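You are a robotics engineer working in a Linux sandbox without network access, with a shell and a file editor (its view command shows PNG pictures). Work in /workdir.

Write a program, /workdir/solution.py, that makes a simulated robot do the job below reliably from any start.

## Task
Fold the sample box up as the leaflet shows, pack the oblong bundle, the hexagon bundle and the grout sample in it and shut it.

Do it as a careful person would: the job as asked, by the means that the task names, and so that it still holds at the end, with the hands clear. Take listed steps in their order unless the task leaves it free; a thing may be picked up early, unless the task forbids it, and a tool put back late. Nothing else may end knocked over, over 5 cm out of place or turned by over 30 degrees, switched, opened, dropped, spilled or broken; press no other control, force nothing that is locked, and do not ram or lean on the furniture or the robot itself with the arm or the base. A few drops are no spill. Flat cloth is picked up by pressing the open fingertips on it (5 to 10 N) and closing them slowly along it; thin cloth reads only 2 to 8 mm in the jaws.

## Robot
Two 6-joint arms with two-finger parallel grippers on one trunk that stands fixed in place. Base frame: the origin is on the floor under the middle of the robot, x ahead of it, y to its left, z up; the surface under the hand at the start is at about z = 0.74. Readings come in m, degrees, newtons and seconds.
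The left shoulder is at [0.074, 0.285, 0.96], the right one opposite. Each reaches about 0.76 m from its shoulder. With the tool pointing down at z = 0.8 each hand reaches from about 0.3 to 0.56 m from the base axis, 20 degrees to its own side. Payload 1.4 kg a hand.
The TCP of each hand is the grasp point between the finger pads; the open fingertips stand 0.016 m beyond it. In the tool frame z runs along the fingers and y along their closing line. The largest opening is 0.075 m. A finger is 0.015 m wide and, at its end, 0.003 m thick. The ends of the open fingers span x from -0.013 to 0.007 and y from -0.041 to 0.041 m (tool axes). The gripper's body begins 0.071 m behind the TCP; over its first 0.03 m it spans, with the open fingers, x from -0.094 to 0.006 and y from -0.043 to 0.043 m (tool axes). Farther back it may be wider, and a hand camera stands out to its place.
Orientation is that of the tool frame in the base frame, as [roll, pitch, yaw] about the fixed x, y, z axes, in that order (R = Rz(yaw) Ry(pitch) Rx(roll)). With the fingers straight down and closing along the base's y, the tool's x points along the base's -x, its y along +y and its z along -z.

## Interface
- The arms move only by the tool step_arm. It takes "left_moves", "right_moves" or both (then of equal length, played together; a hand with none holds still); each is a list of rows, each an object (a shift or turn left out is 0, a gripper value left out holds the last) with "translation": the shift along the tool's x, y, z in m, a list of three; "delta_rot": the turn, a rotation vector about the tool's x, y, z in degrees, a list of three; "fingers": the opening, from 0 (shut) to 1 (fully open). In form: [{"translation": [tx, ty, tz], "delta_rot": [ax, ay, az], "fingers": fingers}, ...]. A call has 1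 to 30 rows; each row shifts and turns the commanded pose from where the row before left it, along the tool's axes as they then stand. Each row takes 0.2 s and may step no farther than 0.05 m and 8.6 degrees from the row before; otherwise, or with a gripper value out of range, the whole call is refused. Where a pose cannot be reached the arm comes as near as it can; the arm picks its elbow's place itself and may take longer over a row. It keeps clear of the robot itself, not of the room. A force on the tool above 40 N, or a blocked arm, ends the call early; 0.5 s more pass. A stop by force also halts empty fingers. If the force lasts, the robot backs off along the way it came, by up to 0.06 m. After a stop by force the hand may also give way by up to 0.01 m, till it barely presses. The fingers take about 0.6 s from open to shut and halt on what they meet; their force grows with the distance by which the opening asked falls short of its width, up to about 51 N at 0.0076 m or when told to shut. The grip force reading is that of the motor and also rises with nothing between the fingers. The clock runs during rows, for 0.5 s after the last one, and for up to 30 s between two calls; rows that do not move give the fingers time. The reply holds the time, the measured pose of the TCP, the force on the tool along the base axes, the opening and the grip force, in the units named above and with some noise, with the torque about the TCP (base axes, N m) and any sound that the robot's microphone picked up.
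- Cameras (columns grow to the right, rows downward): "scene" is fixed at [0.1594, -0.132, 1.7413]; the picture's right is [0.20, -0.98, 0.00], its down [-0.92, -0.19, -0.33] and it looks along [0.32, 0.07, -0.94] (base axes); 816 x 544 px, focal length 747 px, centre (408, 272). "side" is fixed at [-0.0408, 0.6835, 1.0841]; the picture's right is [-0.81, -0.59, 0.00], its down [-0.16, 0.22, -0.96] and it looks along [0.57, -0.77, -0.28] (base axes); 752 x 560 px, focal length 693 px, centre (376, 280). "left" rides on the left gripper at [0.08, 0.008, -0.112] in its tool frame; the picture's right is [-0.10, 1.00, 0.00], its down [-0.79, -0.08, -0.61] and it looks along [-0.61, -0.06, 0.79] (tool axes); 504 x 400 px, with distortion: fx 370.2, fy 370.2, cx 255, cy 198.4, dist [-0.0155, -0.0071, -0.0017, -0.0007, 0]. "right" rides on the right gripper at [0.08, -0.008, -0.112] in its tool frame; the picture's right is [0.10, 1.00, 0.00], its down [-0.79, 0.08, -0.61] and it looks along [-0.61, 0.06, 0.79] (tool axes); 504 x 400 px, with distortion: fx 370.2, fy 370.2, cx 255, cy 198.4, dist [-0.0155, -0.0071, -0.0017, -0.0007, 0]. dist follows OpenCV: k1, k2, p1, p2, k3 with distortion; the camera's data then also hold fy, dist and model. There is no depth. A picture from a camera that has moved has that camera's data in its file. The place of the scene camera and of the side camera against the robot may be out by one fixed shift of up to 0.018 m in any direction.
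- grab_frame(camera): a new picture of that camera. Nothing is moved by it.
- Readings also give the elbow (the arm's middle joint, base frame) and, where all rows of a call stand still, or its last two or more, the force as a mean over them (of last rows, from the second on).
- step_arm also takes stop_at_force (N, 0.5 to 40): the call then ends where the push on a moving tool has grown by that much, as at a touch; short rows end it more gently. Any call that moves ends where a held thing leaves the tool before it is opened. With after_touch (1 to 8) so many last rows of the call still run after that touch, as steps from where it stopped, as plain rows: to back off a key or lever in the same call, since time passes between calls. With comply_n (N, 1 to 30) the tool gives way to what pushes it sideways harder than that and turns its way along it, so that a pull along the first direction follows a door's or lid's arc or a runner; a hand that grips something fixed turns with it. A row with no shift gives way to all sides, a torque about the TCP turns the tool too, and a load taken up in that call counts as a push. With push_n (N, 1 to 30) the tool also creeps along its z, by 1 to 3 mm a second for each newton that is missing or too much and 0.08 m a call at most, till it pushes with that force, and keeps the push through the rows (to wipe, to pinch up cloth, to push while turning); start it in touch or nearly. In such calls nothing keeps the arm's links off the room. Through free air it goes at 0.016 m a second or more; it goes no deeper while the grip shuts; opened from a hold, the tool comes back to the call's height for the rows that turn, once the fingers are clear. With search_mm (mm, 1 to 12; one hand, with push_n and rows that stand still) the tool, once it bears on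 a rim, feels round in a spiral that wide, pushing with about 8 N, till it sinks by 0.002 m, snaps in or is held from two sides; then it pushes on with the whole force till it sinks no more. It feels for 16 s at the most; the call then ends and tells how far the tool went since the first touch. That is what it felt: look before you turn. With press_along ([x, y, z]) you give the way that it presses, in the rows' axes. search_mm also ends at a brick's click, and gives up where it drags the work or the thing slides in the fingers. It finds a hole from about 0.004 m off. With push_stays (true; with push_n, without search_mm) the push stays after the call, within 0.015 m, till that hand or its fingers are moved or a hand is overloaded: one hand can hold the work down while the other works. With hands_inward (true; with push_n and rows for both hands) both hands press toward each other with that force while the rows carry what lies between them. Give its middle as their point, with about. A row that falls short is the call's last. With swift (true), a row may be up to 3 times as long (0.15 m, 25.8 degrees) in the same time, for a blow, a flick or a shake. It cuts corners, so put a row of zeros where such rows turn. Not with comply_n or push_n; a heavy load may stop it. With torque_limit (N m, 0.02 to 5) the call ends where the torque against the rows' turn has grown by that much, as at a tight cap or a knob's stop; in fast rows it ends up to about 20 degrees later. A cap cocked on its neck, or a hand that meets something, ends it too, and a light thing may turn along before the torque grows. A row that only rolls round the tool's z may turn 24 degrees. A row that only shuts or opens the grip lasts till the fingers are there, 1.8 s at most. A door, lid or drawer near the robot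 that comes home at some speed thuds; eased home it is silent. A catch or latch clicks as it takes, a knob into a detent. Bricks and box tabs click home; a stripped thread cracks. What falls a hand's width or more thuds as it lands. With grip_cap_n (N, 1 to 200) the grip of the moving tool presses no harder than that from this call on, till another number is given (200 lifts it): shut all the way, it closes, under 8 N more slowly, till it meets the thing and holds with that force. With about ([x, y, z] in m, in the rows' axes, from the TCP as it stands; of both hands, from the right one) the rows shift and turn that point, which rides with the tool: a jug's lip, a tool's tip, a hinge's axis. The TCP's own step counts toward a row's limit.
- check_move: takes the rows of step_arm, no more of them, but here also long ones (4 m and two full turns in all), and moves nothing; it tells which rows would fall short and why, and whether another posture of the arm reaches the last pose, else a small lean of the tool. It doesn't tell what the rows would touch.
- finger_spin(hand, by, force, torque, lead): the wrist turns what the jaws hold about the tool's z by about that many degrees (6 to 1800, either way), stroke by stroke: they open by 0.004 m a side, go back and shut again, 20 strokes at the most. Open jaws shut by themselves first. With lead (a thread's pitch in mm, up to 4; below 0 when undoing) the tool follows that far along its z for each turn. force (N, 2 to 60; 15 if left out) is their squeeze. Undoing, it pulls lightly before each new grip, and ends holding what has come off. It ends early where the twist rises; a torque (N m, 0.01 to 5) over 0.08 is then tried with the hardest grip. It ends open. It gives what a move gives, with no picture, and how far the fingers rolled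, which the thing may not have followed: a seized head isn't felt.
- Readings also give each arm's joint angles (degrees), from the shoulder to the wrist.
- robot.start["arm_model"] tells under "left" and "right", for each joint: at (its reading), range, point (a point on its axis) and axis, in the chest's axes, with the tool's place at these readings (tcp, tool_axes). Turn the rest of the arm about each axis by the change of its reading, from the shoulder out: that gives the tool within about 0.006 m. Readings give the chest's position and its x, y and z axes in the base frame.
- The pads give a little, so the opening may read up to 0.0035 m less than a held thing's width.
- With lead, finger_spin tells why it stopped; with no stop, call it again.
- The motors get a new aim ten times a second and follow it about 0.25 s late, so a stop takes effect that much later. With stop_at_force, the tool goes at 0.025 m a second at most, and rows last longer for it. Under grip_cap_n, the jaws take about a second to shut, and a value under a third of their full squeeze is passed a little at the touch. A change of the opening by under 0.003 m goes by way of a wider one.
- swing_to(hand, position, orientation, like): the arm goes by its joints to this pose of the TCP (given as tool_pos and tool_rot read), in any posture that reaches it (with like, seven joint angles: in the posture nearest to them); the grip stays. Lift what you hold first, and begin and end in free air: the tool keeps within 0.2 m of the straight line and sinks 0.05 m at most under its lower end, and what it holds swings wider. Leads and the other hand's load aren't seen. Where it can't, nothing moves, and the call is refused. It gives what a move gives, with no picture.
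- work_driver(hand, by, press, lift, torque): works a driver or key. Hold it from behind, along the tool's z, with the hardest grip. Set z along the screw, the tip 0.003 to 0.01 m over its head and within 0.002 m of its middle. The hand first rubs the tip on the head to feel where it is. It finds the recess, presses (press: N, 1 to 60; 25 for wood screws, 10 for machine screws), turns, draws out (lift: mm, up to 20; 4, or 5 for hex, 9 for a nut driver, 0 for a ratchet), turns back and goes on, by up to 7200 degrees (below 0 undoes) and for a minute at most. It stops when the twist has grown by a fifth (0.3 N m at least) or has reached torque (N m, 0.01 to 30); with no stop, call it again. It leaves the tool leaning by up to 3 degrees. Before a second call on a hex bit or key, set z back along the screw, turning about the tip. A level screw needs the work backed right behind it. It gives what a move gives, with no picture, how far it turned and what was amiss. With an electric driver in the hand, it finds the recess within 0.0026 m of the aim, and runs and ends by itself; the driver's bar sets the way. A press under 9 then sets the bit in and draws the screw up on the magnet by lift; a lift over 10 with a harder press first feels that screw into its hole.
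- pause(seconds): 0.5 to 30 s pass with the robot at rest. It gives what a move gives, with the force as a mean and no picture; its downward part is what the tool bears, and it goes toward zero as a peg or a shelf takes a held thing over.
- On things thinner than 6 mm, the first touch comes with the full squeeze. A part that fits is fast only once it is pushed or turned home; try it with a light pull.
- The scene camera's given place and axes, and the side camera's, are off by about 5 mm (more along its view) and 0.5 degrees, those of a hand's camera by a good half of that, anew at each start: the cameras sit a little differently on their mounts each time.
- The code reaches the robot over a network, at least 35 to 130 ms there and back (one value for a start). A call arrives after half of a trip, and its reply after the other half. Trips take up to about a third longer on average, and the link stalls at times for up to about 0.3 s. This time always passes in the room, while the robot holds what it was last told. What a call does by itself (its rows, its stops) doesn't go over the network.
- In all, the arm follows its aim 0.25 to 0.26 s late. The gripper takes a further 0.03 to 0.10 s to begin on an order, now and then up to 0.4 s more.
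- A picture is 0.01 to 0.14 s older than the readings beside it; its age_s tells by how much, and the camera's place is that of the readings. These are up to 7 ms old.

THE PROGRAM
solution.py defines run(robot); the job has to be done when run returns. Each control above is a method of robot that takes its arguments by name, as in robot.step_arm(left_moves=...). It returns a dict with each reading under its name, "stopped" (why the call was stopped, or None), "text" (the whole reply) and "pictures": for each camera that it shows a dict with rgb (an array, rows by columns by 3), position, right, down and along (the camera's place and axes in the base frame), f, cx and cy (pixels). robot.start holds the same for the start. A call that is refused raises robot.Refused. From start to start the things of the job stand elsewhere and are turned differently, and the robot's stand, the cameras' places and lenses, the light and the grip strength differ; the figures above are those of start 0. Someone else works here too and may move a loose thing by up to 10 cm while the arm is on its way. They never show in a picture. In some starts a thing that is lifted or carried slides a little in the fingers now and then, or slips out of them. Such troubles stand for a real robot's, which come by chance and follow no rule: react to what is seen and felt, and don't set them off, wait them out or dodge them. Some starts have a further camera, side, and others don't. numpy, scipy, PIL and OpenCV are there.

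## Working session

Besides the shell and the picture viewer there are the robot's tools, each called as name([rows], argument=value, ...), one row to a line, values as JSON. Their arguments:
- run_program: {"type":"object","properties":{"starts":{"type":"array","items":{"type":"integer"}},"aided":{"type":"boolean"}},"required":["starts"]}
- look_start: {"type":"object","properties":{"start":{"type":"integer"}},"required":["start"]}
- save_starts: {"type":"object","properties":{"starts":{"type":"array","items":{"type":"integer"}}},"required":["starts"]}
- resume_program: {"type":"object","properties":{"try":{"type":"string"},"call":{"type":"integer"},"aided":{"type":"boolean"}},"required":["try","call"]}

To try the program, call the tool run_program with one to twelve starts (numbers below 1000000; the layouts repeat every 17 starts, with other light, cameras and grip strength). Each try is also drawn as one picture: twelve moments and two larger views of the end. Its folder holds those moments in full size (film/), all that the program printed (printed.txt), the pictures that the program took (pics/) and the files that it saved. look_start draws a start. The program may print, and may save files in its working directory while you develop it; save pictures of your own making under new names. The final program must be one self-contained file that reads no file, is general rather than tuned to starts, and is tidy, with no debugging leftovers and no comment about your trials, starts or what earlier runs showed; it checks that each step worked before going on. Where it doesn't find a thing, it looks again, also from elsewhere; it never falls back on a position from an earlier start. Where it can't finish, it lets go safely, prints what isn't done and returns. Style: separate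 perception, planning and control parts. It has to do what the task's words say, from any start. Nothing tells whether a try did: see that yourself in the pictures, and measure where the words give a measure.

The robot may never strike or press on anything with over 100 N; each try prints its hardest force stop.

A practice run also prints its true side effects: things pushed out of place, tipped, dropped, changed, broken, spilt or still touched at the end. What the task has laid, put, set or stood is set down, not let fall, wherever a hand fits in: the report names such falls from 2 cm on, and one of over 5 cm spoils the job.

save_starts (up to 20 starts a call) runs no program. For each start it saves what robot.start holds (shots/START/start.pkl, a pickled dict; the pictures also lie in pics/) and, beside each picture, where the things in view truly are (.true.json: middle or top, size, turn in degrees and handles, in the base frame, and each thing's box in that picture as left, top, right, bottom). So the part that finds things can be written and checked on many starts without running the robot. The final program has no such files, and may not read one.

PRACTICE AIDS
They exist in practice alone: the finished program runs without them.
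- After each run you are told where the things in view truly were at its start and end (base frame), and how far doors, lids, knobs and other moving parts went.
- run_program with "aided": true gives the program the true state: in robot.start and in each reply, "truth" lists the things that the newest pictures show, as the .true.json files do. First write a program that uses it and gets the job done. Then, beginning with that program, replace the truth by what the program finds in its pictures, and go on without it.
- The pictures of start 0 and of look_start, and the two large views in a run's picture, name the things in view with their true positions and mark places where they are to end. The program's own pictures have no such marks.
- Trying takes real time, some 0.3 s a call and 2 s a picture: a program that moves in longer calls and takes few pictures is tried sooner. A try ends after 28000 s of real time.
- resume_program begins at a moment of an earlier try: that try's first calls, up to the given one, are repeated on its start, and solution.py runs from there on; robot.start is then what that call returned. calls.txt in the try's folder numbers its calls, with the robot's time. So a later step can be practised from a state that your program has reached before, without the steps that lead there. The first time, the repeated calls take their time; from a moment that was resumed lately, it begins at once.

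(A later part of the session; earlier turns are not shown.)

run_program(starts=[0,1,3,6,8,9,12,14], aided=true)

```text
start 0: the program ran to its end; ended at 745 s after 435 calls; force stops 1, the hardest at 40 N; side effects: none; picture: runs/036_start0/film.png
truly, at the start (base frame, m): sample box middle [0.415, -0.011, 0.741], turned 27.0 degrees; oblong bundle middle [0.444, -0.365, 0.75], turned -12.0 degrees; sample box inside top [0.415, -0.009, 0.743], turned 27.0 degrees; hexagon bundle middle [0.358, -0.232, 0.75], turned 76.0 degrees; grout sample middle [0.57, -0.247, 0.755], turned -47.0 degrees; sample box left back ear middle [0.263, 0.033, 0.741], turned to 0.0 degrees (shut 90.0, open 0.0); sample box back wall middle [0.368, 0.085, 0.741], turned to -0.0 degrees (shut 90.0, open 0.0); sample box left lid wing middle [0.225, 0.132, 0.741], turned to 0.0 degrees (shut 90.0, open 0.0); sample box left side middle [0.311, -0.063, 0.741], turned to 0.0 degrees (shut 90.0, open 0.0); sample box lid middle [0.322, 0.177, 0.741], turned to -0.0 degrees (shut 90.0, open 0.0); sample box left front ear middle [0.359, -0.159, 0.741], turned to -0.0 degrees (shut 90.0, open 0.0); sample box right back ear middle [0.472, 0.137, 0.741], turned to 0.0 degrees (shut 90.0, open 0.0); sample box lid flap middle [0.278, 0.264, 0.741], turned to 0.0 degrees (shut 90.0, open 0.0); sample box right lid wing middle [0.416, 0.227, 0.741], turned to 0.0 degrees (shut 90.0, open 0.0); sample box front wall middle [0.463, -0.107, 0.741], turned to -0.0 degrees (shut 90.0, open 0.0); sample box right side middle [0.52, 0.042, 0.741], turned to 0.0 degrees (shut 90.0, open 0.0)
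truly, at the end (base frame, m): sample box middle [0.322, 0.042, 0.742], turned 2.0 degrees; oblong bundle middle [0.444, -0.365, 0.75], turned -12.0 degrees; sample box inside top [0.322, 0.044, 0.743], turned 2.0 degrees; hexagon bundle middle [0.354, -0.442, 0.75], turned 5.0 degrees; grout sample middle [0.436, -0.473, 0.755], turned 5.0 degrees; sample box inner wall middle [0.329, -0.122, 0.742], turned to -0.5 degrees (shut 90.0, open 0.0); sample box wall top middle [0.328, -0.094, 0.742], turned to 1.1 degrees (shut 90.0, open 0.0); sample box left front ear middle [0.261, -0.05, 0.767], turned to 67.8 degrees (shut 90.0, open 0.0); sample box front wall middle [0.326, -0.065, 0.742], turned to -0.1 degrees (shut 90.0, open 0.0); sample box right front ear middle [0.389, -0.036, 0.769], turned to 83.6 degrees (shut 90.0, open 0.0); sample box left side middle [0.23, 0.038, 0.767], turned to 89.7 degrees (shut 90.0, open 0.0); sample box right side middle [0.415, 0.046, 0.767], turned to 86.6 degrees (shut 90.0, open 0.0); sample box left back ear middle [0.255, 0.121, 0.767], turned to 83.4 degrees (shut 90.0, open 0.0); sample box right back ear middle [0.383, 0.126, 0.769], turned to 83.6 degrees (shut 90.0, open 0.0); sample box back wall middle [0.317, 0.149, 0.742], turned to 0.0 degrees (shut 90.0, open 0.0); sample box right lid wing middle [0.419, 0.259, 0.742], turned to 0.1 degrees (shut 90.0, open 0.0)
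truly, parts that move: sample box left back ear turns from 90 (shut) to 0 (open) degrees: 0 at the start, -41.4 to 149.1 on the way, 83.4 at the end; sample box back wall turns from 90 (shut) to 0 (open) degrees: -0 at the start, -1.2 to 0.3 on the way, 0 at the end; sample box left lid wing turns from 90 (shut) to 0 (open) degrees: 0 at the start, 0 to 0.2 on the way, 0.1 at the end; sample box left side turns from 90 (shut) to 0 (open) degrees: 0 at the start, 0 to 149.9 on the way, 89.7 at the end; sample box lid turns from 90 (shut) to 0 (open) degrees: -0 at the start, -0.2 to 1 on the way, 0 at the end; sample box left front ear turns from 90 (shut) to 0 (open) degrees: -0 at the start, -34.4 to 150.2 on the way, 67.8 at the end; sample box right back ear turns from 90 (shut) to 0 (open) degrees: 0 at the start, -26.6 to 150 on the way, 83.6 at the end; sample box lid flap turns from 90 (shut) to 0 (open) degrees: 0 at the start, 0 to 0 on the way, 0 at the end

start 1: the program ran to its end; ended at 828 s after 462 calls; force stops 0; side effects: none; picture: runs/036_start1/film.png
truly, at the start (base frame, m): sample box middle [0.468, 0.131, 0.741], turned -18.0 degrees; oblong bundle middle [0.649, -0.332, 0.75], turned 0.0 degrees; sample box inside top [0.469, 0.133, 0.743], turned -18.0 degrees; hexagon bundle middle [0.409, -0.141, 0.75], turned 158.0 degrees; grout sample middle [0.619, -0.149, 0.755], turned 9.0 degrees; sample box left front ear middle [0.324, 0.064, 0.741], turned to -0.0 degrees (shut 90.0, open 0.0); sample box left side middle [0.357, 0.167, 0.741], turned to 0.0 degrees (shut 90.0, open 0.0); sample box front wall middle [0.436, 0.029, 0.741], turned to -0.0 degrees (shut 90.0, open 0.0); sample box wall top middle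 [0.427, 0.002, 0.741], turned to -0.0 degrees (shut 90.0, open 0.0); sample box inner wall middle [0.418, -0.025, 0.741], turned to -0.0 degrees (shut 90.0, open 0.0); sample box left back ear middle [0.389, 0.269, 0.741], turned to 0.0 degrees (shut 90.0, open 0.0); sample box back wall middle [0.501, 0.234, 0.741], turned to -0.0 degrees (shut 90.0, open 0.0); sample box right front ear middle [0.547, -0.007, 0.741], turned to -0.0 degrees (shut 90.0, open 0.0); sample box right side middle [0.58, 0.096, 0.741], turned to 0.0 degrees (shut 90.0, open 0.0); sample box left lid wing middle [0.431, 0.366, 0.741], turned to 0.0 degrees (shut 90.0, open 0.0); sample box right back ear middle [0.612, 0.198, 0.741], turned to 0.0 degrees (shut 90.0, open 0.0)
truly, at the end (base frame, m): sample box middle [0.394, 0.026, 0.742], turned -23.0 degrees; oblong bundle middle [0.649, -0.332, 0.75], turned 0.0 degrees; sample box inside top [0.394, 0.028, 0.743], turned -23.0 degrees; hexagon bundle middle [0.483, -0.425, 0.75], turned 76.0 degrees; grout sample middle [0.359, -0.42, 0.755], turned -41.0 degrees; sample box inner wall middle [0.329, -0.126, 0.742], turned to -0.5 degrees (shut 90.0, open 0.0); sample box wall top middle [0.34, -0.099, 0.742], turned to 0.5 degrees (shut 90.0, open 0.0); sample box front wall middle [0.352, -0.073, 0.742], turned to -0.2 degrees (shut 90.0, open 0.0); sample box left front ear middle [0.305, -0.025, 0.766], turned to 83.6 degrees (shut 90.0, open 0.0); sample box right front ear middle [0.42, -0.074, 0.768], turned to 83.5 degrees (shut 90.0, open 0.0); sample box left side middle [0.31, 0.061, 0.767], turned to 91.9 degrees (shut 90.0, open 0.0); sample box right side middle [0.479, -0.01, 0.767], turned to 88.0 degrees (shut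 90.0, open 0.0); sample box left back ear middle [0.368, 0.126, 0.766], turned to 82.7 degrees (shut 90.0, open 0.0); sample box right back ear middle [0.484, 0.076, 0.768], turned to 83.8 degrees (shut 90.0, open 0.0); sample box back wall middle [0.435, 0.125, 0.742], turned to 0.1 degrees (shut 90.0, open 0.0); sample box left lid wing middle [0.378, 0.263, 0.742], turned to 0.1 degrees (shut 90.0, open 0.0)
truly, parts that move: sample box left front ear turns from 90 (shut) to 0 (open) degrees: -0 at the start, -75.9 to 149.6 on the way, 83.6 at the end; sample box left side turns from 90 (shut) to 0 (open) degrees: 0 at the start, 0 to 160.1 on the way, 91.9 at the end; sample box front wall turns from 90 (shut) to 0 (open) degrees: -0 at the start, -0.2 to 0.8 on the way, -0.2 at the end; sample box wall top turns from 90 (shut) to 0 (open) degrees: -0 at the start, -0 to 1.2 on the way, 0.5 at the end; sample box inner wall turns from 90 (shut) to 0 (open) degrees: -0 at the start, -0.5 to -0 on the way, -0.5 at the end; sample box left back ear turns from 90 (shut) to 0 (open) degrees: 0 at the start, -75.9 to 149.8 on the way, 82.7 at the end; sample box back wall turns from 90 (shut) to 0 (open) degrees: -0 at the start, -1.4 to 0.9 on the way, 0.1 at the end; sample box right front ear turns from 90 (shut) to 0 (open) degrees: -0 at the start, -31.7 to 149.6 on the way, 83.5 at the end

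start 3: the program ran to its end; ended at 689 s after 442 calls; force stops 0; side effects: none; picture: runs/036_start3/film.png
truly, at the start (base frame, m): sample box middle [0.386, 0.162, 0.741], turned 14.0 degrees; oblong bundle middle [0.377, -0.187, 0.75], turned -127.0 degrees; sample box inside top [0.385, 0.164, 0.743], turned 14.0 degrees; hexagon bundle middle [0.243, -0.056, 0.75], turned 60.0 degrees; grout sample middle [0.504, -0.123, 0.755], turned -17.0 degrees; sample box left side middle [0.272, 0.133, 0.741], turned to 0.0 degrees (shut 90.0, open 0.0); sample box left front ear middle [0.299, 0.029, 0.741], turned to -0.0 degrees (shut 90.0, open 0.0); sample box left back ear middle [0.246, 0.236, 0.741], turned to 0.0 degrees (shut 90.0, open 0.0); sample box inner wall middle [0.427, 0.003, 0.741], turned to -0.0 degrees (shut 90.0, open 0.0); sample box front wall middle [0.413, 0.058, 0.741], turned to -0.0 degrees (shut 90.0, open 0.0); sample box wall top middle [0.42, 0.03, 0.741], turned to -0.0 degrees (shut 90.0, open 0.0); sample box back wall middle [0.359, 0.266, 0.741], turned to -0.0 degrees (shut 90.0, open 0.0); sample box left lid wing middle [0.229, 0.341, 0.741], turned to 0.0 degrees (shut 90.0, open 0.0); sample box right side middle [0.499, 0.192, 0.741], turned to 0.0 degrees (shut 90.0, open 0.0); sample box right front ear middle [0.526, 0.087, 0.741], turned to -0.0 degrees (shut 90.0, open 0.0); sample box lid middle [0.334, 0.365, 0.741], turned to 0.0 degrees (shut 90.0, open 0.0)
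truly, at the end (base frame, m): sample box middle [0.349, 0.016, 0.742], turned -1.0 degrees; oblong bundle middle [0.535, -0.243, 0.751], turned -80.0 degrees; sample box inside top [0.349, 0.018, 0.743], turned -1.0 degrees; hexagon bundle middle [0.388, -0.364, 0.75], turned -178.0 degrees; grout sample middle [0.513, -0.348, 0.755], turned -179.0 degrees; sample box inner wall middle [0.345, -0.148, 0.742], turned to 0.3 degrees (shut 90.0, open 0.0); sample box wall top middle [0.346, -0.12, 0.742], turned to -0.2 degrees (shut 90.0, open 0.0); sample box front wall middle [0.347, -0.091, 0.742], turned to -0.1 degrees (shut 90.0, open 0.0); sample box left front ear middle [0.27, -0.085, 0.768], turned to 32.9 degrees (shut 90.0, open 0.0); sample box right front ear middle [0.409, -0.066, 0.767], turned to 83.4 degrees (shut 90.0, open 0.0); sample box left side middle [0.256, 0.019, 0.767], turned to 86.6 degrees (shut 90.0, open 0.0); sample box right side middle [0.44, 0.014, 0.767], turned to 91.0 degrees (shut 90.0, open 0.0); sample box left back ear middle [0.286, 0.099, 0.769], turned to 84.0 degrees (shut 90.0, open 0.0); sample box right back ear middle [0.413, 0.096, 0.766], turned to 84.0 degrees (shut 90.0, open 0.0); sample box back wall middle [0.351, 0.124, 0.741], turned to 0.0 degrees (shut 90.0, open 0.0); sample box lid middle [0.354, 0.226, 0.741], turned to -0.0 degrees (shut 90.0, open 0.0)
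truly, parts that move: sample box left side turns from 90 (shut) to 0 (open) degrees: 0 at the start, 0 to 145.7 on the way, 86.6 at the end; sample box left front ear turns from 90 (shut) to 0 (open) degrees: -0 at the start, -26.4 to 148.6 on the way, 32.9 at the end; sample box left back ear turns from 90 (shut) to 0 (open) degrees: 0 at the start, -26.4 to 149.9 on the way, 84 at the end; sample box inner wall turns from 90 (shut) to 0 (open) degrees: -0 at the start, -0 to 0.5 on the way, 0.3 at the end; sample box front wall turns from 90 (shut) to 0 (open) degrees: -0 at the start, -0.3 to 2.6 on the way, -0.1 at the end; sample box wall top turns from 90 (shut) to 0 (open) degrees: -0 at the start, -0.4 to 0.1 on the way, -0.2 at the end; sample box back wall turns from 90 (shut) to 0 (open) degrees: -0 at the start, -2.6 to 0.2 on the way, 0 at the end; sample box left lid wing turns from 90 (shut) to 0 (open) degrees: 0 at the start, 0 to 0.1 on the way, 0.1 at the end

start 6: the program crashed; ended at 81 s after 57 calls; force stops 1, the hardest at 40 N; side effects: sb grout is still touched; picture: runs/036_start6/film.png
truly, at the start (base frame, m): sample box middle [0.405, 0.032, 0.741], turned -18.0 degrees; oblong bundle middle [0.535, -0.259, 0.75], turned -61.0 degrees; sample box inside top [0.405, 0.033, 0.743], turned -18.0 degrees; hexagon bundle middle [0.381, -0.212, 0.75], turned -151.0 degrees; grout sample middle [0.598, -0.146, 0.755], turned 53.0 degrees; sample box left side middle [0.294, 0.069, 0.741], turned to 0.0 degrees (shut 90.0, open 0.0); sample box left front ear middle [0.26, -0.033, 0.741], turned to -0.0 degrees (shut 90.0, open 0.0); sample box front wall middle [0.371, -0.07, 0.741], turned to -0.0 degrees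 (shut 90.0, open 0.0); sample box left back ear middle [0.328, 0.17, 0.741], turned to 0.0 degrees (shut 90.0, open 0.0); sample box wall top middle [0.362, -0.097, 0.741], turned to -0.0 degrees (shut 90.0, open 0.0); sample box inner wall middle [0.353, -0.124, 0.741], turned to -0.0 degrees (shut 90.0, open 0.0); sample box back wall middle [0.439, 0.133, 0.741], turned to -0.0 degrees (shut 90.0, open 0.0); sample box right side middle [0.516, -0.005, 0.741], turned to 0.0 degrees (shut 90.0, open 0.0); sample box right front ear middle [0.482, -0.107, 0.741], turned to -0.0 degrees (shut 90.0, open 0.0); sample box left lid wing middle [0.371, 0.267, 0.741], turned to 0.0 degrees (shut 90.0, open 0.0); sample box lid middle [0.471, 0.23, 0.741], turned to 0.0 degrees (shut 90.0, open 0.0)
truly, at the end (base frame, m): sample box middle [0.405, 0.032, 0.741], turned -18.0 degrees; oblong bundle middle [0.535, -0.259, 0.75], turned -61.0 degrees; sample box inside top [0.405, 0.033, 0.743], turned -18.0 degrees; hexagon bundle middle [0.479, -0.391, 0.75], turned -1.0 degrees; grout sample middle [0.362, -0.354, 0.779], turned 57.0 degrees; sample box back wall middle [0.439, 0.133, 0.741], turned to -0.0 degrees (shut 90.0, open 0.0); sample box left side middle [0.294, 0.069, 0.741], turned to 0.0 degrees (shut 90.0, open 0.0); sample box right side middle [0.516, -0.005, 0.741], turned to 0.0 degrees (shut 90.0, open 0.0); sample box front wall middle [0.371, -0.07, 0.741], turned to -0.0 degrees (shut 90.0, open 0.0); sample box left back ear middle [0.328, 0.17, 0.741], turned to 0.0 degrees (shut 90.0, open 0.0); sample box right back ear middle [0.55, 0.096, 0.741], turned to 0.0 degrees (shut 90.0, open 0.0); sample box inner wall middle [0.353, -0.124,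 0.741], turned to -0.0 degrees (shut 90.0, open 0.0); sample box wall top middle [0.362, -0.097, 0.741], turned to -0.0 degrees (shut 90.0, open 0.0); sample box left front ear middle [0.26, -0.033, 0.741], turned to -0.0 degrees (shut 90.0, open 0.0); sample box right front ear middle [0.482, -0.107, 0.741], turned to -0.0 degrees (shut 90.0, open 0.0); sample box lid middle [0.471, 0.23, 0.741], turned to 0.0 degrees (shut 90.0, open 0.0)
truly, parts that move: sample box left side turns from 90 (shut) to 0 (open) degrees: 0 at the start, 0 to 0 on the way, 0 at the end; sample box left front ear turns from 90 (shut) to 0 (open) degrees: -0 at the start, -0 to -0 on the way, -0 at the end; sample box front wall turns from 90 (shut) to 0 (open) degrees: -0 at the start, -0 to -0 on the way, -0 at the end; sample box left back ear turns from 90 (shut) to 0 (open) degrees: 0 at the start, 0 to 0 on the way, 0 at the end; sample box wall top turns from 90 (shut) to 0 (open) degrees: -0 at the start, -0 to -0 on the way, -0 at the end; sample box inner wall turns from 90 (shut) to 0 (open) degrees: -0 at the start, -0 to -0 on the way, -0 at the end; sample box back wall turns from 90 (shut) to 0 (open) degrees: -0 at the start, -0 to -0 on the way, -0 at the end; sample box right side turns from 90 (shut) to 0 (open) degrees: 0 at the start, 0 to 0 on the way, 0 at the end
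Traceback (most recent call last):
  File "solution.py", line 2278, in run
    try: j.do_all()
         ~~~~~~~~^^
  File "solution.py", line 2152, in do_all
    self.clear_room()
    ~~~~~~~~~~~~~~~^^
  File "solution.py", line 2135, in clear_room
    self.ensure("moving the samples aside", lambda: len(parked) == len(ITEMS), park, 9)
    ~~~~~~~~~~~^^^^^^^^^^^^^^^^^^^^^^^^^^^^^^^^^^^^^^^^^^^^^^^^^^^^^^^^^^^^^^^^^^^^^^^^
  File "solution.py", line 2273, in ensure
    try: Job.ensure(s,what,*a)
         ~~~~~~~~~~^^^^^^^^^^^
  File "solution.py", line 1691, in ensure
    act()
    ~~~^^
  File "solution.py", line 2132, in park
    self.carry(name, plans[name])
    ~~~~~~~~~~^^^^^^^^^^^^^^^^^^^
  File "solution.py", line 2104, in carry
    self.rig.settle(hand, within=0.002)
    ~~~~~~~~~~~~~~~^^^^^^^^^^^^^^^^^^^^
  File "solution.py", line 1640, in settle
    if np.linalg.norm(self.miss(name)) > within:
                      ~~~~~~~~~^^^^^^
  File "solution.py", line 1633, in miss
    return apply(self.hands[name].last.tool, point) - apply(self.tool(name), point)
                 ^^^^^^^^^^^^^^^^^^^^^^^^^^
AttributeError: 'NoneType' object has no attribute 'tool'

start 8: the program ran to its end; ended at 683 s after 394 calls; force stops 0; side effects: none; picture: runs/036_start8/film.png
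truly, at the start (base frame, m): sample box middle [0.395, 0.108, 0.741], turned 39.0 degrees; oblong bundle middle [0.495, -0.144, 0.75], turned -123.0 degrees; sample box inside top [0.394, 0.11, 0.743], turned 39.0 degrees; hexagon bundle middle [0.321, -0.141, 0.75], turned 14.0 degrees; grout sample middle [0.515, -0.251, 0.755], turned -102.0 degrees; sample box left side middle [0.304, 0.035, 0.741], turned to 0.0 degrees (shut 90.0, open 0.0); sample box left back ear middle [0.237, 0.118, 0.741], turned to 0.0 degrees (shut 90.0, open 0.0); sample box back wall middle [0.328, 0.192, 0.741], turned to -0.0 degrees (shut 90.0, open 0.0); sample box left front ear middle [0.371, -0.049, 0.741], turned to -0.0 degrees (shut 90.0, open 0.0); sample box front wall middle [0.462, 0.024, 0.741], turned to -0.0 degrees (shut 90.0, open 0.0); sample box wall top middle [0.48, 0.002, 0.741], turned to -0.0 degrees (shut 90.0, open 0.0); sample box right side middle [0.487, 0.181, 0.741], turned to -0.0 degrees (shut 90.0, open 0.0); sample box left lid wing middle [0.179, 0.208, 0.741], turned to 0.0 degrees (shut 90.0, open 0.0); sample box inner wall middle [0.498, -0.02, 0.741], turned to -0.0 degrees (shut 90.0, open 0.0); sample box lid middle [0.264, 0.272, 0.741], turned to -0.0 degrees (shut 90.0, open 0.0); sample box right back ear middle [0.42, 0.265, 0.741], turned to 0.0 degrees (shut 90.0, open 0.0)
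truly, at the end (base frame, m): sample box middle [0.35, 0.014, 0.742], turned -3.0 degrees; oblong bundle middle [0.533, -0.243, 0.751], turned -80.0 degrees; sample box inside top [0.35, 0.016, 0.743], turned -3.0 degrees; hexagon bundle middle [0.385, -0.334, 0.75], turned -180.0 degrees; grout sample middle [0.489, -0.346, 0.755], turned -120.0 degrees; sample box inner wall middle [0.341, -0.15, 0.742], turned to 0.2 degrees (shut 90.0, open 0.0); sample box wall top middle [0.342, -0.122, 0.742], turned to 1.0 degrees (shut 90.0, open 0.0); sample box left front ear middle [0.281, -0.071, 0.766], turned to 67.2 degrees (shut 90.0, open 0.0); sample box front wall middle [0.344, -0.093, 0.742], turned to -0.0 degrees (shut 90.0, open 0.0); sample box right front ear middle [0.407, -0.07, 0.766], turned to 83.9 degrees (shut 90.0, open 0.0); sample box left side middle [0.26, 0.02, 0.767], turned to 91.6 degrees (shut 90.0, open 0.0); sample box right side middle [0.441, 0.009, 0.767], turned to 91.2 degrees (shut 90.0, open 0.0); sample box left back ear middle [0.293, 0.099, 0.766], turned to 84.4 degrees (shut 90.0, open 0.0); sample box right back ear middle [0.417, 0.091, 0.766], turned to 84.6 degrees (shut 90.0, open 0.0); sample box back wall middle [0.356, 0.121, 0.742], turned to -0.0 degrees (shut 90.0, open 0.0); sample box left lid wing middle [0.256, 0.233, 0.742], turned to 0.0 degrees (shut 90.0, open 0.0)
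truly, parts that move: sample box left side turns from 90 (shut) to 0 (open) degrees: 0 at the start, 0 to 154.8 on the way, 91.6 at the end; sample box left back ear turns from 90 (shut) to 0 (open) degrees: 0 at the start, -58.8 to 150.3 on the way, 84.4 at the end; sample box back wall turns from 90 (shut) to 0 (open) degrees: -0 at the start, -1.3 to 0.9 on the way, -0 at the end; sample box left front ear turns from 90 (shut) to 0 (open) degrees: -0 at the start, -55.5 to 150.3 on the way, 67.2 at the end; sample box front wall turns from 90 (shut) to 0 (open) degrees: -0 at the start, -0.2 to 2.2 on the way, -0 at the end; sample box wall top turns from 90 (shut) to 0 (open) degrees: -0 at the start, -0.5 to 1 on the way, 1 at the end; sample box right side turns from 90 (shut) to 0 (open) degrees: -0 at the start, -0 to 159.1 on the way, 91.2 at the end; sample box left lid wing turns from 90 (shut) to 0 (open) degrees: 0 at the start, 0 to 0 on the way, 0 at the end

start 9: the program ran to its end; ended at 1059 s after 686 calls; force stops 1, the hardest at 40 N; side effects: none; picture: runs/036_start9/film.png
truly, at the start (base frame, m): sample box middle [0.431, -0.001, 0.741], turned 9.0 degrees; oblong bundle middle [0.42, -0.293, 0.75], turned 106.0 degrees; sample box inside top [0.43, 0.001, 0.743], turned 9.0 degrees; hexagon bundle middle [0.314, -0.195, 0.75], turned 2.0 degrees; grout sample middle [0.696, -0.176, 0.755], turned 122.0 degrees; sample box left back ear middle [0.298, 0.086, 0.741], turned to 0.0 degrees (shut 90.0, open 0.0); sample box left side middle [0.315, -0.02, 0.741], turned to 0.0 degrees (shut 90.0, open 0.0); sample box left front ear middle [0.333, -0.126, 0.741], turned to -0.0 degrees (shut 90.0, open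 0.0); sample box back wall middle [0.413, 0.105, 0.741], turned to -0.0 degrees (shut 90.0, open 0.0); sample box left lid wing middle [0.291, 0.192, 0.741], turned to 0.0 degrees (shut 90.0, open 0.0); sample box inner wall middle [0.457, -0.163, 0.741], turned to -0.0 degrees (shut 90.0, open 0.0); sample box wall top middle [0.453, -0.135, 0.741], turned to -0.0 degrees (shut 90.0, open 0.0); sample box front wall middle [0.448, -0.106, 0.741], turned to -0.0 degrees (shut 90.0, open 0.0); sample box lid middle [0.397, 0.206, 0.741], turned to 0.0 degrees (shut 90.0, open 0.0); sample box right back ear middle [0.529, 0.124, 0.741], turned to 0.0 degrees (shut 90.0, open 0.0); sample box right side middle [0.546, 0.019, 0.741], turned to 0.0 degrees (shut 90.0, open 0.0)
truly, at the end (base frame, m): sample box middle [0.371, 0.036, 0.742], turned 10.0 degrees; oblong bundle middle [0.513, -0.305, 0.751], turned -40.0 degrees; sample box inside top [0.37, 0.037, 0.743], turned 10.0 degrees; hexagon bundle middle [0.481, -0.424, 0.75], turned 1.0 degrees; grout sample middle [0.696, -0.176, 0.755], turned 122.0 degrees; sample box inner wall middle [0.39, -0.075, 0.792], turned to 76.0 degrees (shut 90.0, open 0.0); sample box left back ear middle [0.288, 0.112, 0.77], turned to 66.5 degrees (shut 90.0, open 0.0); sample box wall top middle [0.393, -0.09, 0.77], turned to 24.6 degrees (shut 90.0, open 0.0); sample box right front ear middle [0.449, -0.036, 0.769], turned to 78.0 degrees (shut 90.0, open 0.0); sample box front wall middle [0.389, -0.066, 0.755], turned to 30.6 degrees (shut 90.0, open 0.0); sample box left side middle [0.278, 0.019, 0.767], turned to 84.0 degrees (shut 90.0, open 0.0); sample box left front ear middle [0.321, -0.059, 0.77], turned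 to 77.9 degrees (shut 90.0, open 0.0); sample box back wall middle [0.352, 0.141, 0.741], turned to -0.0 degrees (shut 90.0, open 0.0); sample box right side middle [0.463, 0.052, 0.767], turned to 85.7 degrees (shut 90.0, open 0.0); sample box right back ear middle [0.421, 0.127, 0.769], turned to 84.0 degrees (shut 90.0, open 0.0); sample box left lid wing middle [0.229, 0.227, 0.742], turned to 0.2 degrees (shut 90.0, open 0.0)
truly, parts that move: sample box left back ear turns from 90 (shut) to 0 (open) degrees: 0 at the start, -33.6 to 148.7 on the way, 66.5 at the end; sample box left side turns from 90 (shut) to 0 (open) degrees: 0 at the start, 0 to 148.2 on the way, 84 at the end; sample box left front ear turns from 90 (shut) to 0 (open) degrees: -0 at the start, -33.7 to 149.6 on the way, 77.9 at the end; sample box back wall turns from 90 (shut) to 0 (open) degrees: -0 at the start, -0.6 to 0.4 on the way, -0 at the end; sample box left lid wing turns from 90 (shut) to 0 (open) degrees: 0 at the start, 0 to 0.3 on the way, 0.2 at the end; sample box inner wall turns from 90 (shut) to 0 (open) degrees: -0 at the start, -0 to 127.5 on the way, 76 at the end; sample box wall top turns from 90 (shut) to 0 (open) degrees: -0 at the start, -0 to 60.9 on the way, 24.6 at the end; sample box front wall turns from 90 (shut) to 0 (open) degrees: -0 at the start, -0.9 to 91.2 on the way, 30.6 at the end

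start 12: the program ran to its end; ended at 818 s after 501 calls; force stops 1, the hardest at 44 N; side effects: none; picture: runs/036_start12/film.png
truly, at the start (base frame, m): sample box middle [0.442, 0.177, 0.741], turned 17.0 degrees; oblong bundle middle [0.546, -0.121, 0.75], turned -170.0 degrees; sample box inside top [0.441, 0.178, 0.743], turned 17.0 degrees; hexagon bundle middle [0.39, -0.095, 0.75], turned -179.0 degrees; grout sample middle [0.476, -0.206, 0.755], turned 151.0 degrees; sample box left side middle [0.329, 0.143, 0.741], turned to 0.0 degrees (shut 90.0, open 0.0); sample box left front ear middle [0.361, 0.04, 0.741], turned to -0.0 degrees (shut 90.0, open 0.0); sample box left back ear middle [0.299, 0.245, 0.741], turned to 0.0 degrees (shut 90.0, open 0.0); sample box front wall middle [0.473, 0.074, 0.741], turned to -0.0 degrees (shut 90.0, open 0.0); sample box wall top middle [0.481, 0.046, 0.741], turned to -0.0 degrees (shut 90.0, open 0.0); sample box inner wall middle [0.489, 0.019, 0.741], turned to -0.0 degrees (shut 90.0, open 0.0); sample box back wall middle [0.411, 0.279, 0.741], turned to -0.0 degrees (shut 90.0, open 0.0); sample box left lid wing middle [0.278, 0.349, 0.741], turned to 0.0 degrees (shut 90.0, open 0.0); sample box right side middle [0.554, 0.21, 0.741], turned to 0.0 degrees (shut 90.0, open 0.0); sample box right front ear middle [0.585, 0.107, 0.741], turned to -0.0 degrees (shut 90.0, open 0.0); sample box lid middle [0.381, 0.377, 0.741], turned to -0.0 degrees (shut 90.0, open 0.0)
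truly, at the end (base frame, m): sample box middle [0.378, -0.072, 0.742], turned -7.0 degrees; oblong bundle middle [0.593, -0.271, 0.751], turned -121.0 degrees; sample box inside top [0.379, -0.07, 0.743], turned -7.0 degrees; hexagon bundle middle [0.39, -0.333, 0.75], turned -173.0 degrees; grout sample middle [0.496, -0.346, 0.755], turned 39.0 degrees; sample box left front ear middle [0.301, -0.147, 0.772], turned to 80.0 degrees (shut 90.0, open 0.0); sample box left side middle [0.282, -0.061, 0.767], turned to 78.0 degrees (shut 90.0, open 0.0); sample box front wall middle [0.366, -0.178, 0.742], turned to 0.0 degrees (shut 90.0, open 0.0); sample box wall top middle [0.363, -0.207, 0.742], turned to 0.2 degrees (shut 90.0, open 0.0); sample box inner wall middle [0.36, -0.235, 0.742], turned to -0.2 degrees (shut 90.0, open 0.0); sample box right front ear middle [0.432, -0.16, 0.769], turned to 83.2 degrees (shut 90.0, open 0.0); sample box left back ear middle [0.319, 0.017, 0.772], turned to 83.2 degrees (shut 90.0, open 0.0); sample box right side middle [0.471, -0.082, 0.767], turned to 87.0 degrees (shut 90.0, open 0.0); sample box back wall middle [0.391, 0.035, 0.742], turned to -0.0 degrees (shut 90.0, open 0.0); sample box right back ear middle [0.452, 0.002, 0.768], turned to 83.8 degrees (shut 90.0, open 0.0); sample box left lid wing middle [0.297, 0.152, 0.742], turned to 0.5 degrees (shut 90.0, open 0.0)
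truly, parts that move: sample box left side turns from 90 (shut) to 0 (open) degrees: 0 at the start, 0 to 160.5 on the way, 78 at the end; sample box left front ear turns from 90 (shut) to 0 (open) degrees: -0 at the start, -77.4 to 149.7 on the way, 80 at the end; sample box left back ear turns from 90 (shut) to 0 (open) degrees: 0 at the start, -77.3 to 149.8 on the way, 83.2 at the end; sample box front wall turns from 90 (shut) to 0 (open) degrees: -0 at the start, -0 to 1.8 on the way, 0 at the end; sample box wall top turns from 90 (shut) to 0 (open) degrees: -0 at the start, -0.1 to 0.3 on the way, 0.2 at the end; sample box inner wall turns from 90 (shut) to 0 (open) degrees: -0 at the start, -0.3 to -0 on the way, -0.2 at the end; sample box back wall turns from 90 (shut) to 0 (open) degrees: -0 at the start, -1.3 to 0.3 on the way, -0 at the end; sample box left lid wing turns from 90 (shut) to 0 (open) degrees: 0 at the start, 0 to 0.5 on the way, 0.5 at the end

start 14: the program ran to its end; ended at 189 s after 173 calls; force stops 1, the hardest at 40 N; side effects: sb hexes was dropped, not set down; hexagon bundle was let fall 7 cm into its place; picture: runs/036_start14/film.png
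truly, at the start (base frame, m): sample box middle [0.319, 0.077, 0.741], turned -16.0 degrees; oblong bundle middle [0.438, -0.375, 0.75], turned -168.0 degrees; sample box inside top [0.319, 0.079, 0.743], turned -16.0 degrees; hexagon bundle middle [0.422, -0.221, 0.75], turned -175.0 degrees; grout sample middle [0.462, -0.143, 0.755], turned -177.0 degrees; sample box front wall middle [0.29, -0.026, 0.741], turned to -0.0 degrees (shut 90.0, open 0.0); sample box wall top middle [0.282, -0.054, 0.741], turned to -0.0 degrees (shut 90.0, open 0.0); sample box left side middle [0.206, 0.109, 0.741], turned to -0.0 degrees (shut 90.0, open 0.0); sample box left front ear middle [0.177, 0.005, 0.741], turned to -0.0 degrees (shut 90.0, open 0.0); sample box inner wall middle [0.275, -0.081, 0.741], turned to -0.0 degrees (shut 90.0, open 0.0); sample box right front ear middle [0.403, -0.058, 0.741], turned to -0.0 degrees (shut 90.0, open 0.0); sample box right side middle [0.432, 0.046, 0.741], turned to 0.0 degrees (shut 90.0, open 0.0); sample box back wall middle [0.348, 0.181, 0.741], turned to -0.0 degrees (shut 90.0, open 0.0); sample box left back ear middle [0.235, 0.212, 0.741], turned to 0.0 degrees (shut 90.0, open 0.0); sample box right back ear middle [0.46, 0.149, 0.741], turned to 0.0 degrees (shut 90.0, open 0.0); sample box lid middle [0.375, 0.279, 0.741], turned to 0.0 degrees (shut 90.0, open 0.0)
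truly, at the end (base frame, m): sample box middle [0.319, 0.077, 0.741], turned -16.0 degrees; oblong bundle middle [0.365, -0.413, 0.75], turned -169.0 degrees; sample box inside top [0.319, 0.079, 0.743], turned -16.0 degrees; hexagon bundle middle [0.333, -0.498, 0.75], turned -106.0 degrees; grout sample middle [0.497, -0.448, 0.755], turned -180.0 degrees; sample box back wall middle [0.348, 0.181, 0.741], turned to -0.0 degrees (shut 90.0, open 0.0); sample box left side middle [0.206, 0.109, 0.741], turned to -0.0 degrees (shut 90.0, open 0.0); sample box front wall middle [0.29, -0.026, 0.741], turned to -0.0 degrees (shut 90.0, open 0.0); sample box right side middle [0.432, 0.046, 0.741], turned to 0.0 degrees (shut 90.0, open 0.0); sample box left back ear middle [0.235, 0.212, 0.741], turned to 0.0 degrees (shut 90.0, open 0.0); sample box wall top middle [0.282, -0.054, 0.741], turned to -0.0 degrees (shut 90.0, open 0.0); sample box right back ear middle [0.46, 0.149, 0.741], turned to 0.0 degrees (shut 90.0, open 0.0); sample box left front ear middle [0.177, 0.005, 0.741], turned to -0.0 degrees (shut 90.0, open 0.0); sample box right front ear middle [0.403, -0.058, 0.741], turned to -0.0 degrees (shut 90.0, open 0.0); sample box inner wall middle [0.275, -0.081, 0.741], turned to -0.0 degrees (shut 90.0, open 0.0); sample box lid middle [0.375, 0.279, 0.741], turned to 0.0 degrees (shut 90.0, open 0.0)
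truly, parts that move: sample box front wall turns from 90 (shut) to 0 (open) degrees: -0 at the start, -0 to -0 on the way, -0 at the end; sample box wall top turns from 90 (shut) to 0 (open) degrees: -0 at the start, -0 to -0 on the way, -0 at the end; sample box left side turns from 90 (shut) to 0 (open) degrees: -0 at the start, -0 to -0 on the way, -0 at the end; sample box left front ear turns from 90 (shut) to 0 (open) degrees: -0 at the start, -0 to -0 on the way, -0 at the end; sample box inner wall turns from 90 (shut) to 0 (open) degrees: -0 at the start, -0 to -0 on the way, -0 at the end; sample box right front ear turns from 90 (shut) to 0 (open) degrees: -0 at the start, -0 to -0 on the way, -0 at the end; sample box right side turns from 90 (shut) to 0 (open) degrees: 0 at the start, 0 to 0 on the way, 0 at the end; sample box back wall turns from 90 (shut) to 0 (open) degrees: -0 at the start, -0 to -0 on the way, -0 at the end
```

```bash
cd /workdir; cat > dev/lg.sh <<'E'
#!/bin/bash
# lg.sh run_start [width] : compact log
grep -v ' LOOK' /workdir/runs/$1/log.txt | sed 's/array//g; s/\.\([] ]\)/\1/g; s/  */ /g; s/\[ /[/g; s/ \]/]/g; s/ tilt=/ t/g; s/ az=/ a/g; s/ x=/ x/g; s/ at=/ /g; s/ c=/ /g; s/miss=//g; s/ CHECK//; s/PLAN/P/' | cut -c1-${2:-150}
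E
dev/lg.sh 036_start14 190; echo; dev/lg.sh 036_start6 200| tail -8
```

```text
 SPOT right o 0.79 [425 -377] (([-13., -2]), 0)
 SPOT right h 0.89 [413 -223] (([-9., -2]), -3)
 SPOT right g 0.87 [454 -143] (([-8., -0]), -3)
P 2 carry grout sample 0.29 - | -
 SPOT right g 0.83 [465 -156] (([3., -13]), -3)
 13 taken 0 r: w=46.1 [-1 -2 -4]
 >> 16 ['stopped in row 8 (right hand): the force on the tool passed its limit at 40 N (the readings are from after the stop); the commanded pose is now the measured one']
moving the samples aside: a move was stopped: stopped in row 8 (right hand): the force on the tool passed its limit at 40 N (the readings are from after the stop); the commanded pose is now 
 SPOT right g 0.83 [491 -468] (([-6., -20]), 0)
P 22 carry hexagon bundle 0.45 - | -
 SPOT right h 0.87 [423 -233] (([1., -12]), -3)
 32 taken 0 r: w=50.7 [-1 1 -0]
 >> 35 ['the right forearm leant on something, up to 10 N', 'stopped in row 30 (right hand): the arm was blocked; the commanded pose is now the measured one']
moving the samples aside: a move was stopped: stopped in row 30 (right hand): the arm was blocked; the commanded pose is now the measured one
 SPOT right h 0.57 [355 -429] (([22., 69]), -66)
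 SPOT scene h 0.47 [359 -421] (([26., 77]), -66)
 SPOT right h 0.46 [577 -165] (([244., 333]), -74)
 SPOT scene h 0.48 [833 329] None
 SPOT right h 0.41 [577 -111] None
 SPOT scene h 0.52 [327 -510] (([-6., -12]), 2)
 SPOT right h 0.47 [585 -17] (([252., 481]), -74)
 SPOT scene h 0.48 [833 329] (([500., 827]), -78)
 >> 55 ['the right forearm leant on something, up to 10 N', 'stopped in row 7 (right hand): the arm was blocked (forearm on something outside); the commanded pose is now the measured one']
moving the samples aside: a move was stopped: stopped in row 7 (right hand): the arm was blocked (forearm on something outside); the commanded pose is now the measured one
 SPOT right h 0.50 [575 -167] (([242., 331]), -74)
 SPOT scene h 0.48 [833 326] (([500., 824]), -78)
 SPOT right h 0.45 [577 -165] (([244., 333]), -74)
 SPOT scene h 0.49 [833 325] None
 SPOT right h 0.42 [579 -115] None
 SPOT scene h 0.52 [327 -511] (([-6., -13]), 2)
 SPOT right h 0.47 [586 -17] (([253., 481]), -76)
 SPOT scene h 0.49 [833 327] (([500., 825]), -78)
 >> 74 ['the right forearm leant on something, up to 11 N', 'stopped in row 7 (right hand): the arm was blocked; the commanded pose is now the measured one']
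moving the samples aside: a move was stopped: stopped in row 7 (right hand): the arm was blocked; the commanded pose is now the measured one
 SPOT right h 0.51 [574 -169] (([241., 329]), -74)
 SPOT scene h 0.48 [835 339] (([502., 837]), -78)
 SPOT right h 0.46 [577 -167] (([244., 331]), -74)
 SPOT scene h 0.47 [835 339] None
 SPOT right h 0.43 [577 -113] None
 SPOT scene h 0.52 [327 -511] (([-6., -13]), 0)
 SPOT right h 0.46 [755 -151] (([422., 347]), 42)
 SPOT scene h 0.48 [835 339] (([502., 837]), -78)
 >> 93 ['the right forearm leant on something, up to 11 N', 'stopped in row 7 (right hand): the arm was blocked; the commanded pose is now the measured one']
moving the samples aside: a move was stopped: stopped in row 7 (right hand): the arm was blocked; the commanded pose is now the measured one
 SPOT right h 0.50 [574 -172] (([241., 326]), -74)
 SPOT scene h 0.48 [835 327] (([502., 825]), -78)
 SPOT right h 0.46 [577 -166] (([244., 332]), -74)
 SPOT scene h 0.48 [835 327] None
 SPOT right h 0.44 [577 -114] None
 SPOT scene h 0.52 [327 -511] (([-6., -13]), 0)
 SPOT right h 0.47 [587 -17] (([254., 481]), -76)
 SPOT scene h 0.48 [835 331] (([502., 829]), -78)
 >> 112 ['the right forearm leant on something, up to 12 N', 'stopped in row 7 (right hand): the arm was blocked; the commanded pose is now the measured one']
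moving the samples aside: a move was stopped: stopped in row 7 (right hand): the arm was blocked; the commanded pose is now the measured one
 >> 113 ['the right forearm leant on something, up to 5 N']
 SPOT right h 0.50 [574 -167] (([241., 331]), -74)
 SPOT scene h 0.48 [835 329] (([502., 827]), -78)
 SPOT right h 0.46 [577 -165] (([244., 333]), -74)
 SPOT scene h 0.48 [835 329] None
 SPOT right h 0.43 [578 -113] None
 SPOT scene h 0.52 [327 -511] (([-6., -13]), 0)
 SPOT right h 0.47 [587 -16] (([254., 482]), -76)
 SPOT scene h 0.48 [835 327] (([502., 825]), -78)
 >> 131 ['the right forearm leant on something, up to 31 N', 'stopped in row 7 (right hand): the arm was blocked; the commanded pose is now the measured one']
moving the samples aside: a move was stopped: stopped in row 7 (right hand): the arm was blocked; the commanded pose is now the measured one
 SPOT right h 0.51 [575 -167] (([242., 331]), -74)
 SPOT scene h 0.49 [328 -511] (([-5., -13]), 2)
 SPOT right h 0.46 [575 -166] (([242., 332]), -74)
 SPOT scene h 0.48 [835 324] None
 SPOT right h 0.44 [579 -115] None
 SPOT scene h 0.52 [327 -511] (([-6., -13]), 0)
 SPOT right h 0.47 [587 -17] (([254., 481]), -74)
 SPOT scene h 0.48 [835 331] (([502., 829]), -78)
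 >> 150 ['the right forearm leant on something, up to 10 N', 'stopped in row 7 (right hand): the arm was blocked; the commanded pose is now the measured one']
moving the samples aside: a move was stopped: stopped in row 7 (right hand): the arm was blocked; the commanded pose is now the measured one
 SPOT right h 0.51 [574 -167] (([241., 331]), -74)
 SPOT scene h 0.49 [328 -511] (([-5., -13]), 2)
 SPOT right h 0.46 [577 -165] (([244., 333]), -74)
 SPOT scene h 0.48 [834 323] None
 SPOT right h 0.44 [579 -114] None
 SPOT scene h 0.52 [327 -511] (([-6., -13]), 0)
 SPOT right h 0.47 [587 -17] (([254., 481]), -74)
 SPOT scene h 0.48 [833 320] (([500., 818]), -78)
 >> 169 ['the right forearm leant on something, up to 14 N', 'stopped in row 7 (right hand): the arm was blocked; the commanded pose is now the measured one']
moving the samples aside: a move was stopped: stopped in row 7 (right hand): the arm was blocked; the commanded pose is now the measured one
DONE moving the samples aside 173 t=186 
FAILURE moving the samples aside

 SPOT right h 0.87 [295 -249] (([2., -8]), 2)
 21 taken 0 r: w=50.5 [3 -0 1]
 35 put 0 r: w=50.5 [-0 -0 -1]
P 36 carry grout sample 0.75 - | -
 SPOT right g 0.79 [602 -155] (([4., -9]), -1)
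 44 taken 0 r: w=46.7 [-2 -2 -2]
 >> 56 ['stopped in row 1 (right hand): the force on the tool passed its limit at 40 N (the readings are from after the stop); the commanded pose is now the measured one']
DONE moving the samples aside 57 t=81 
```

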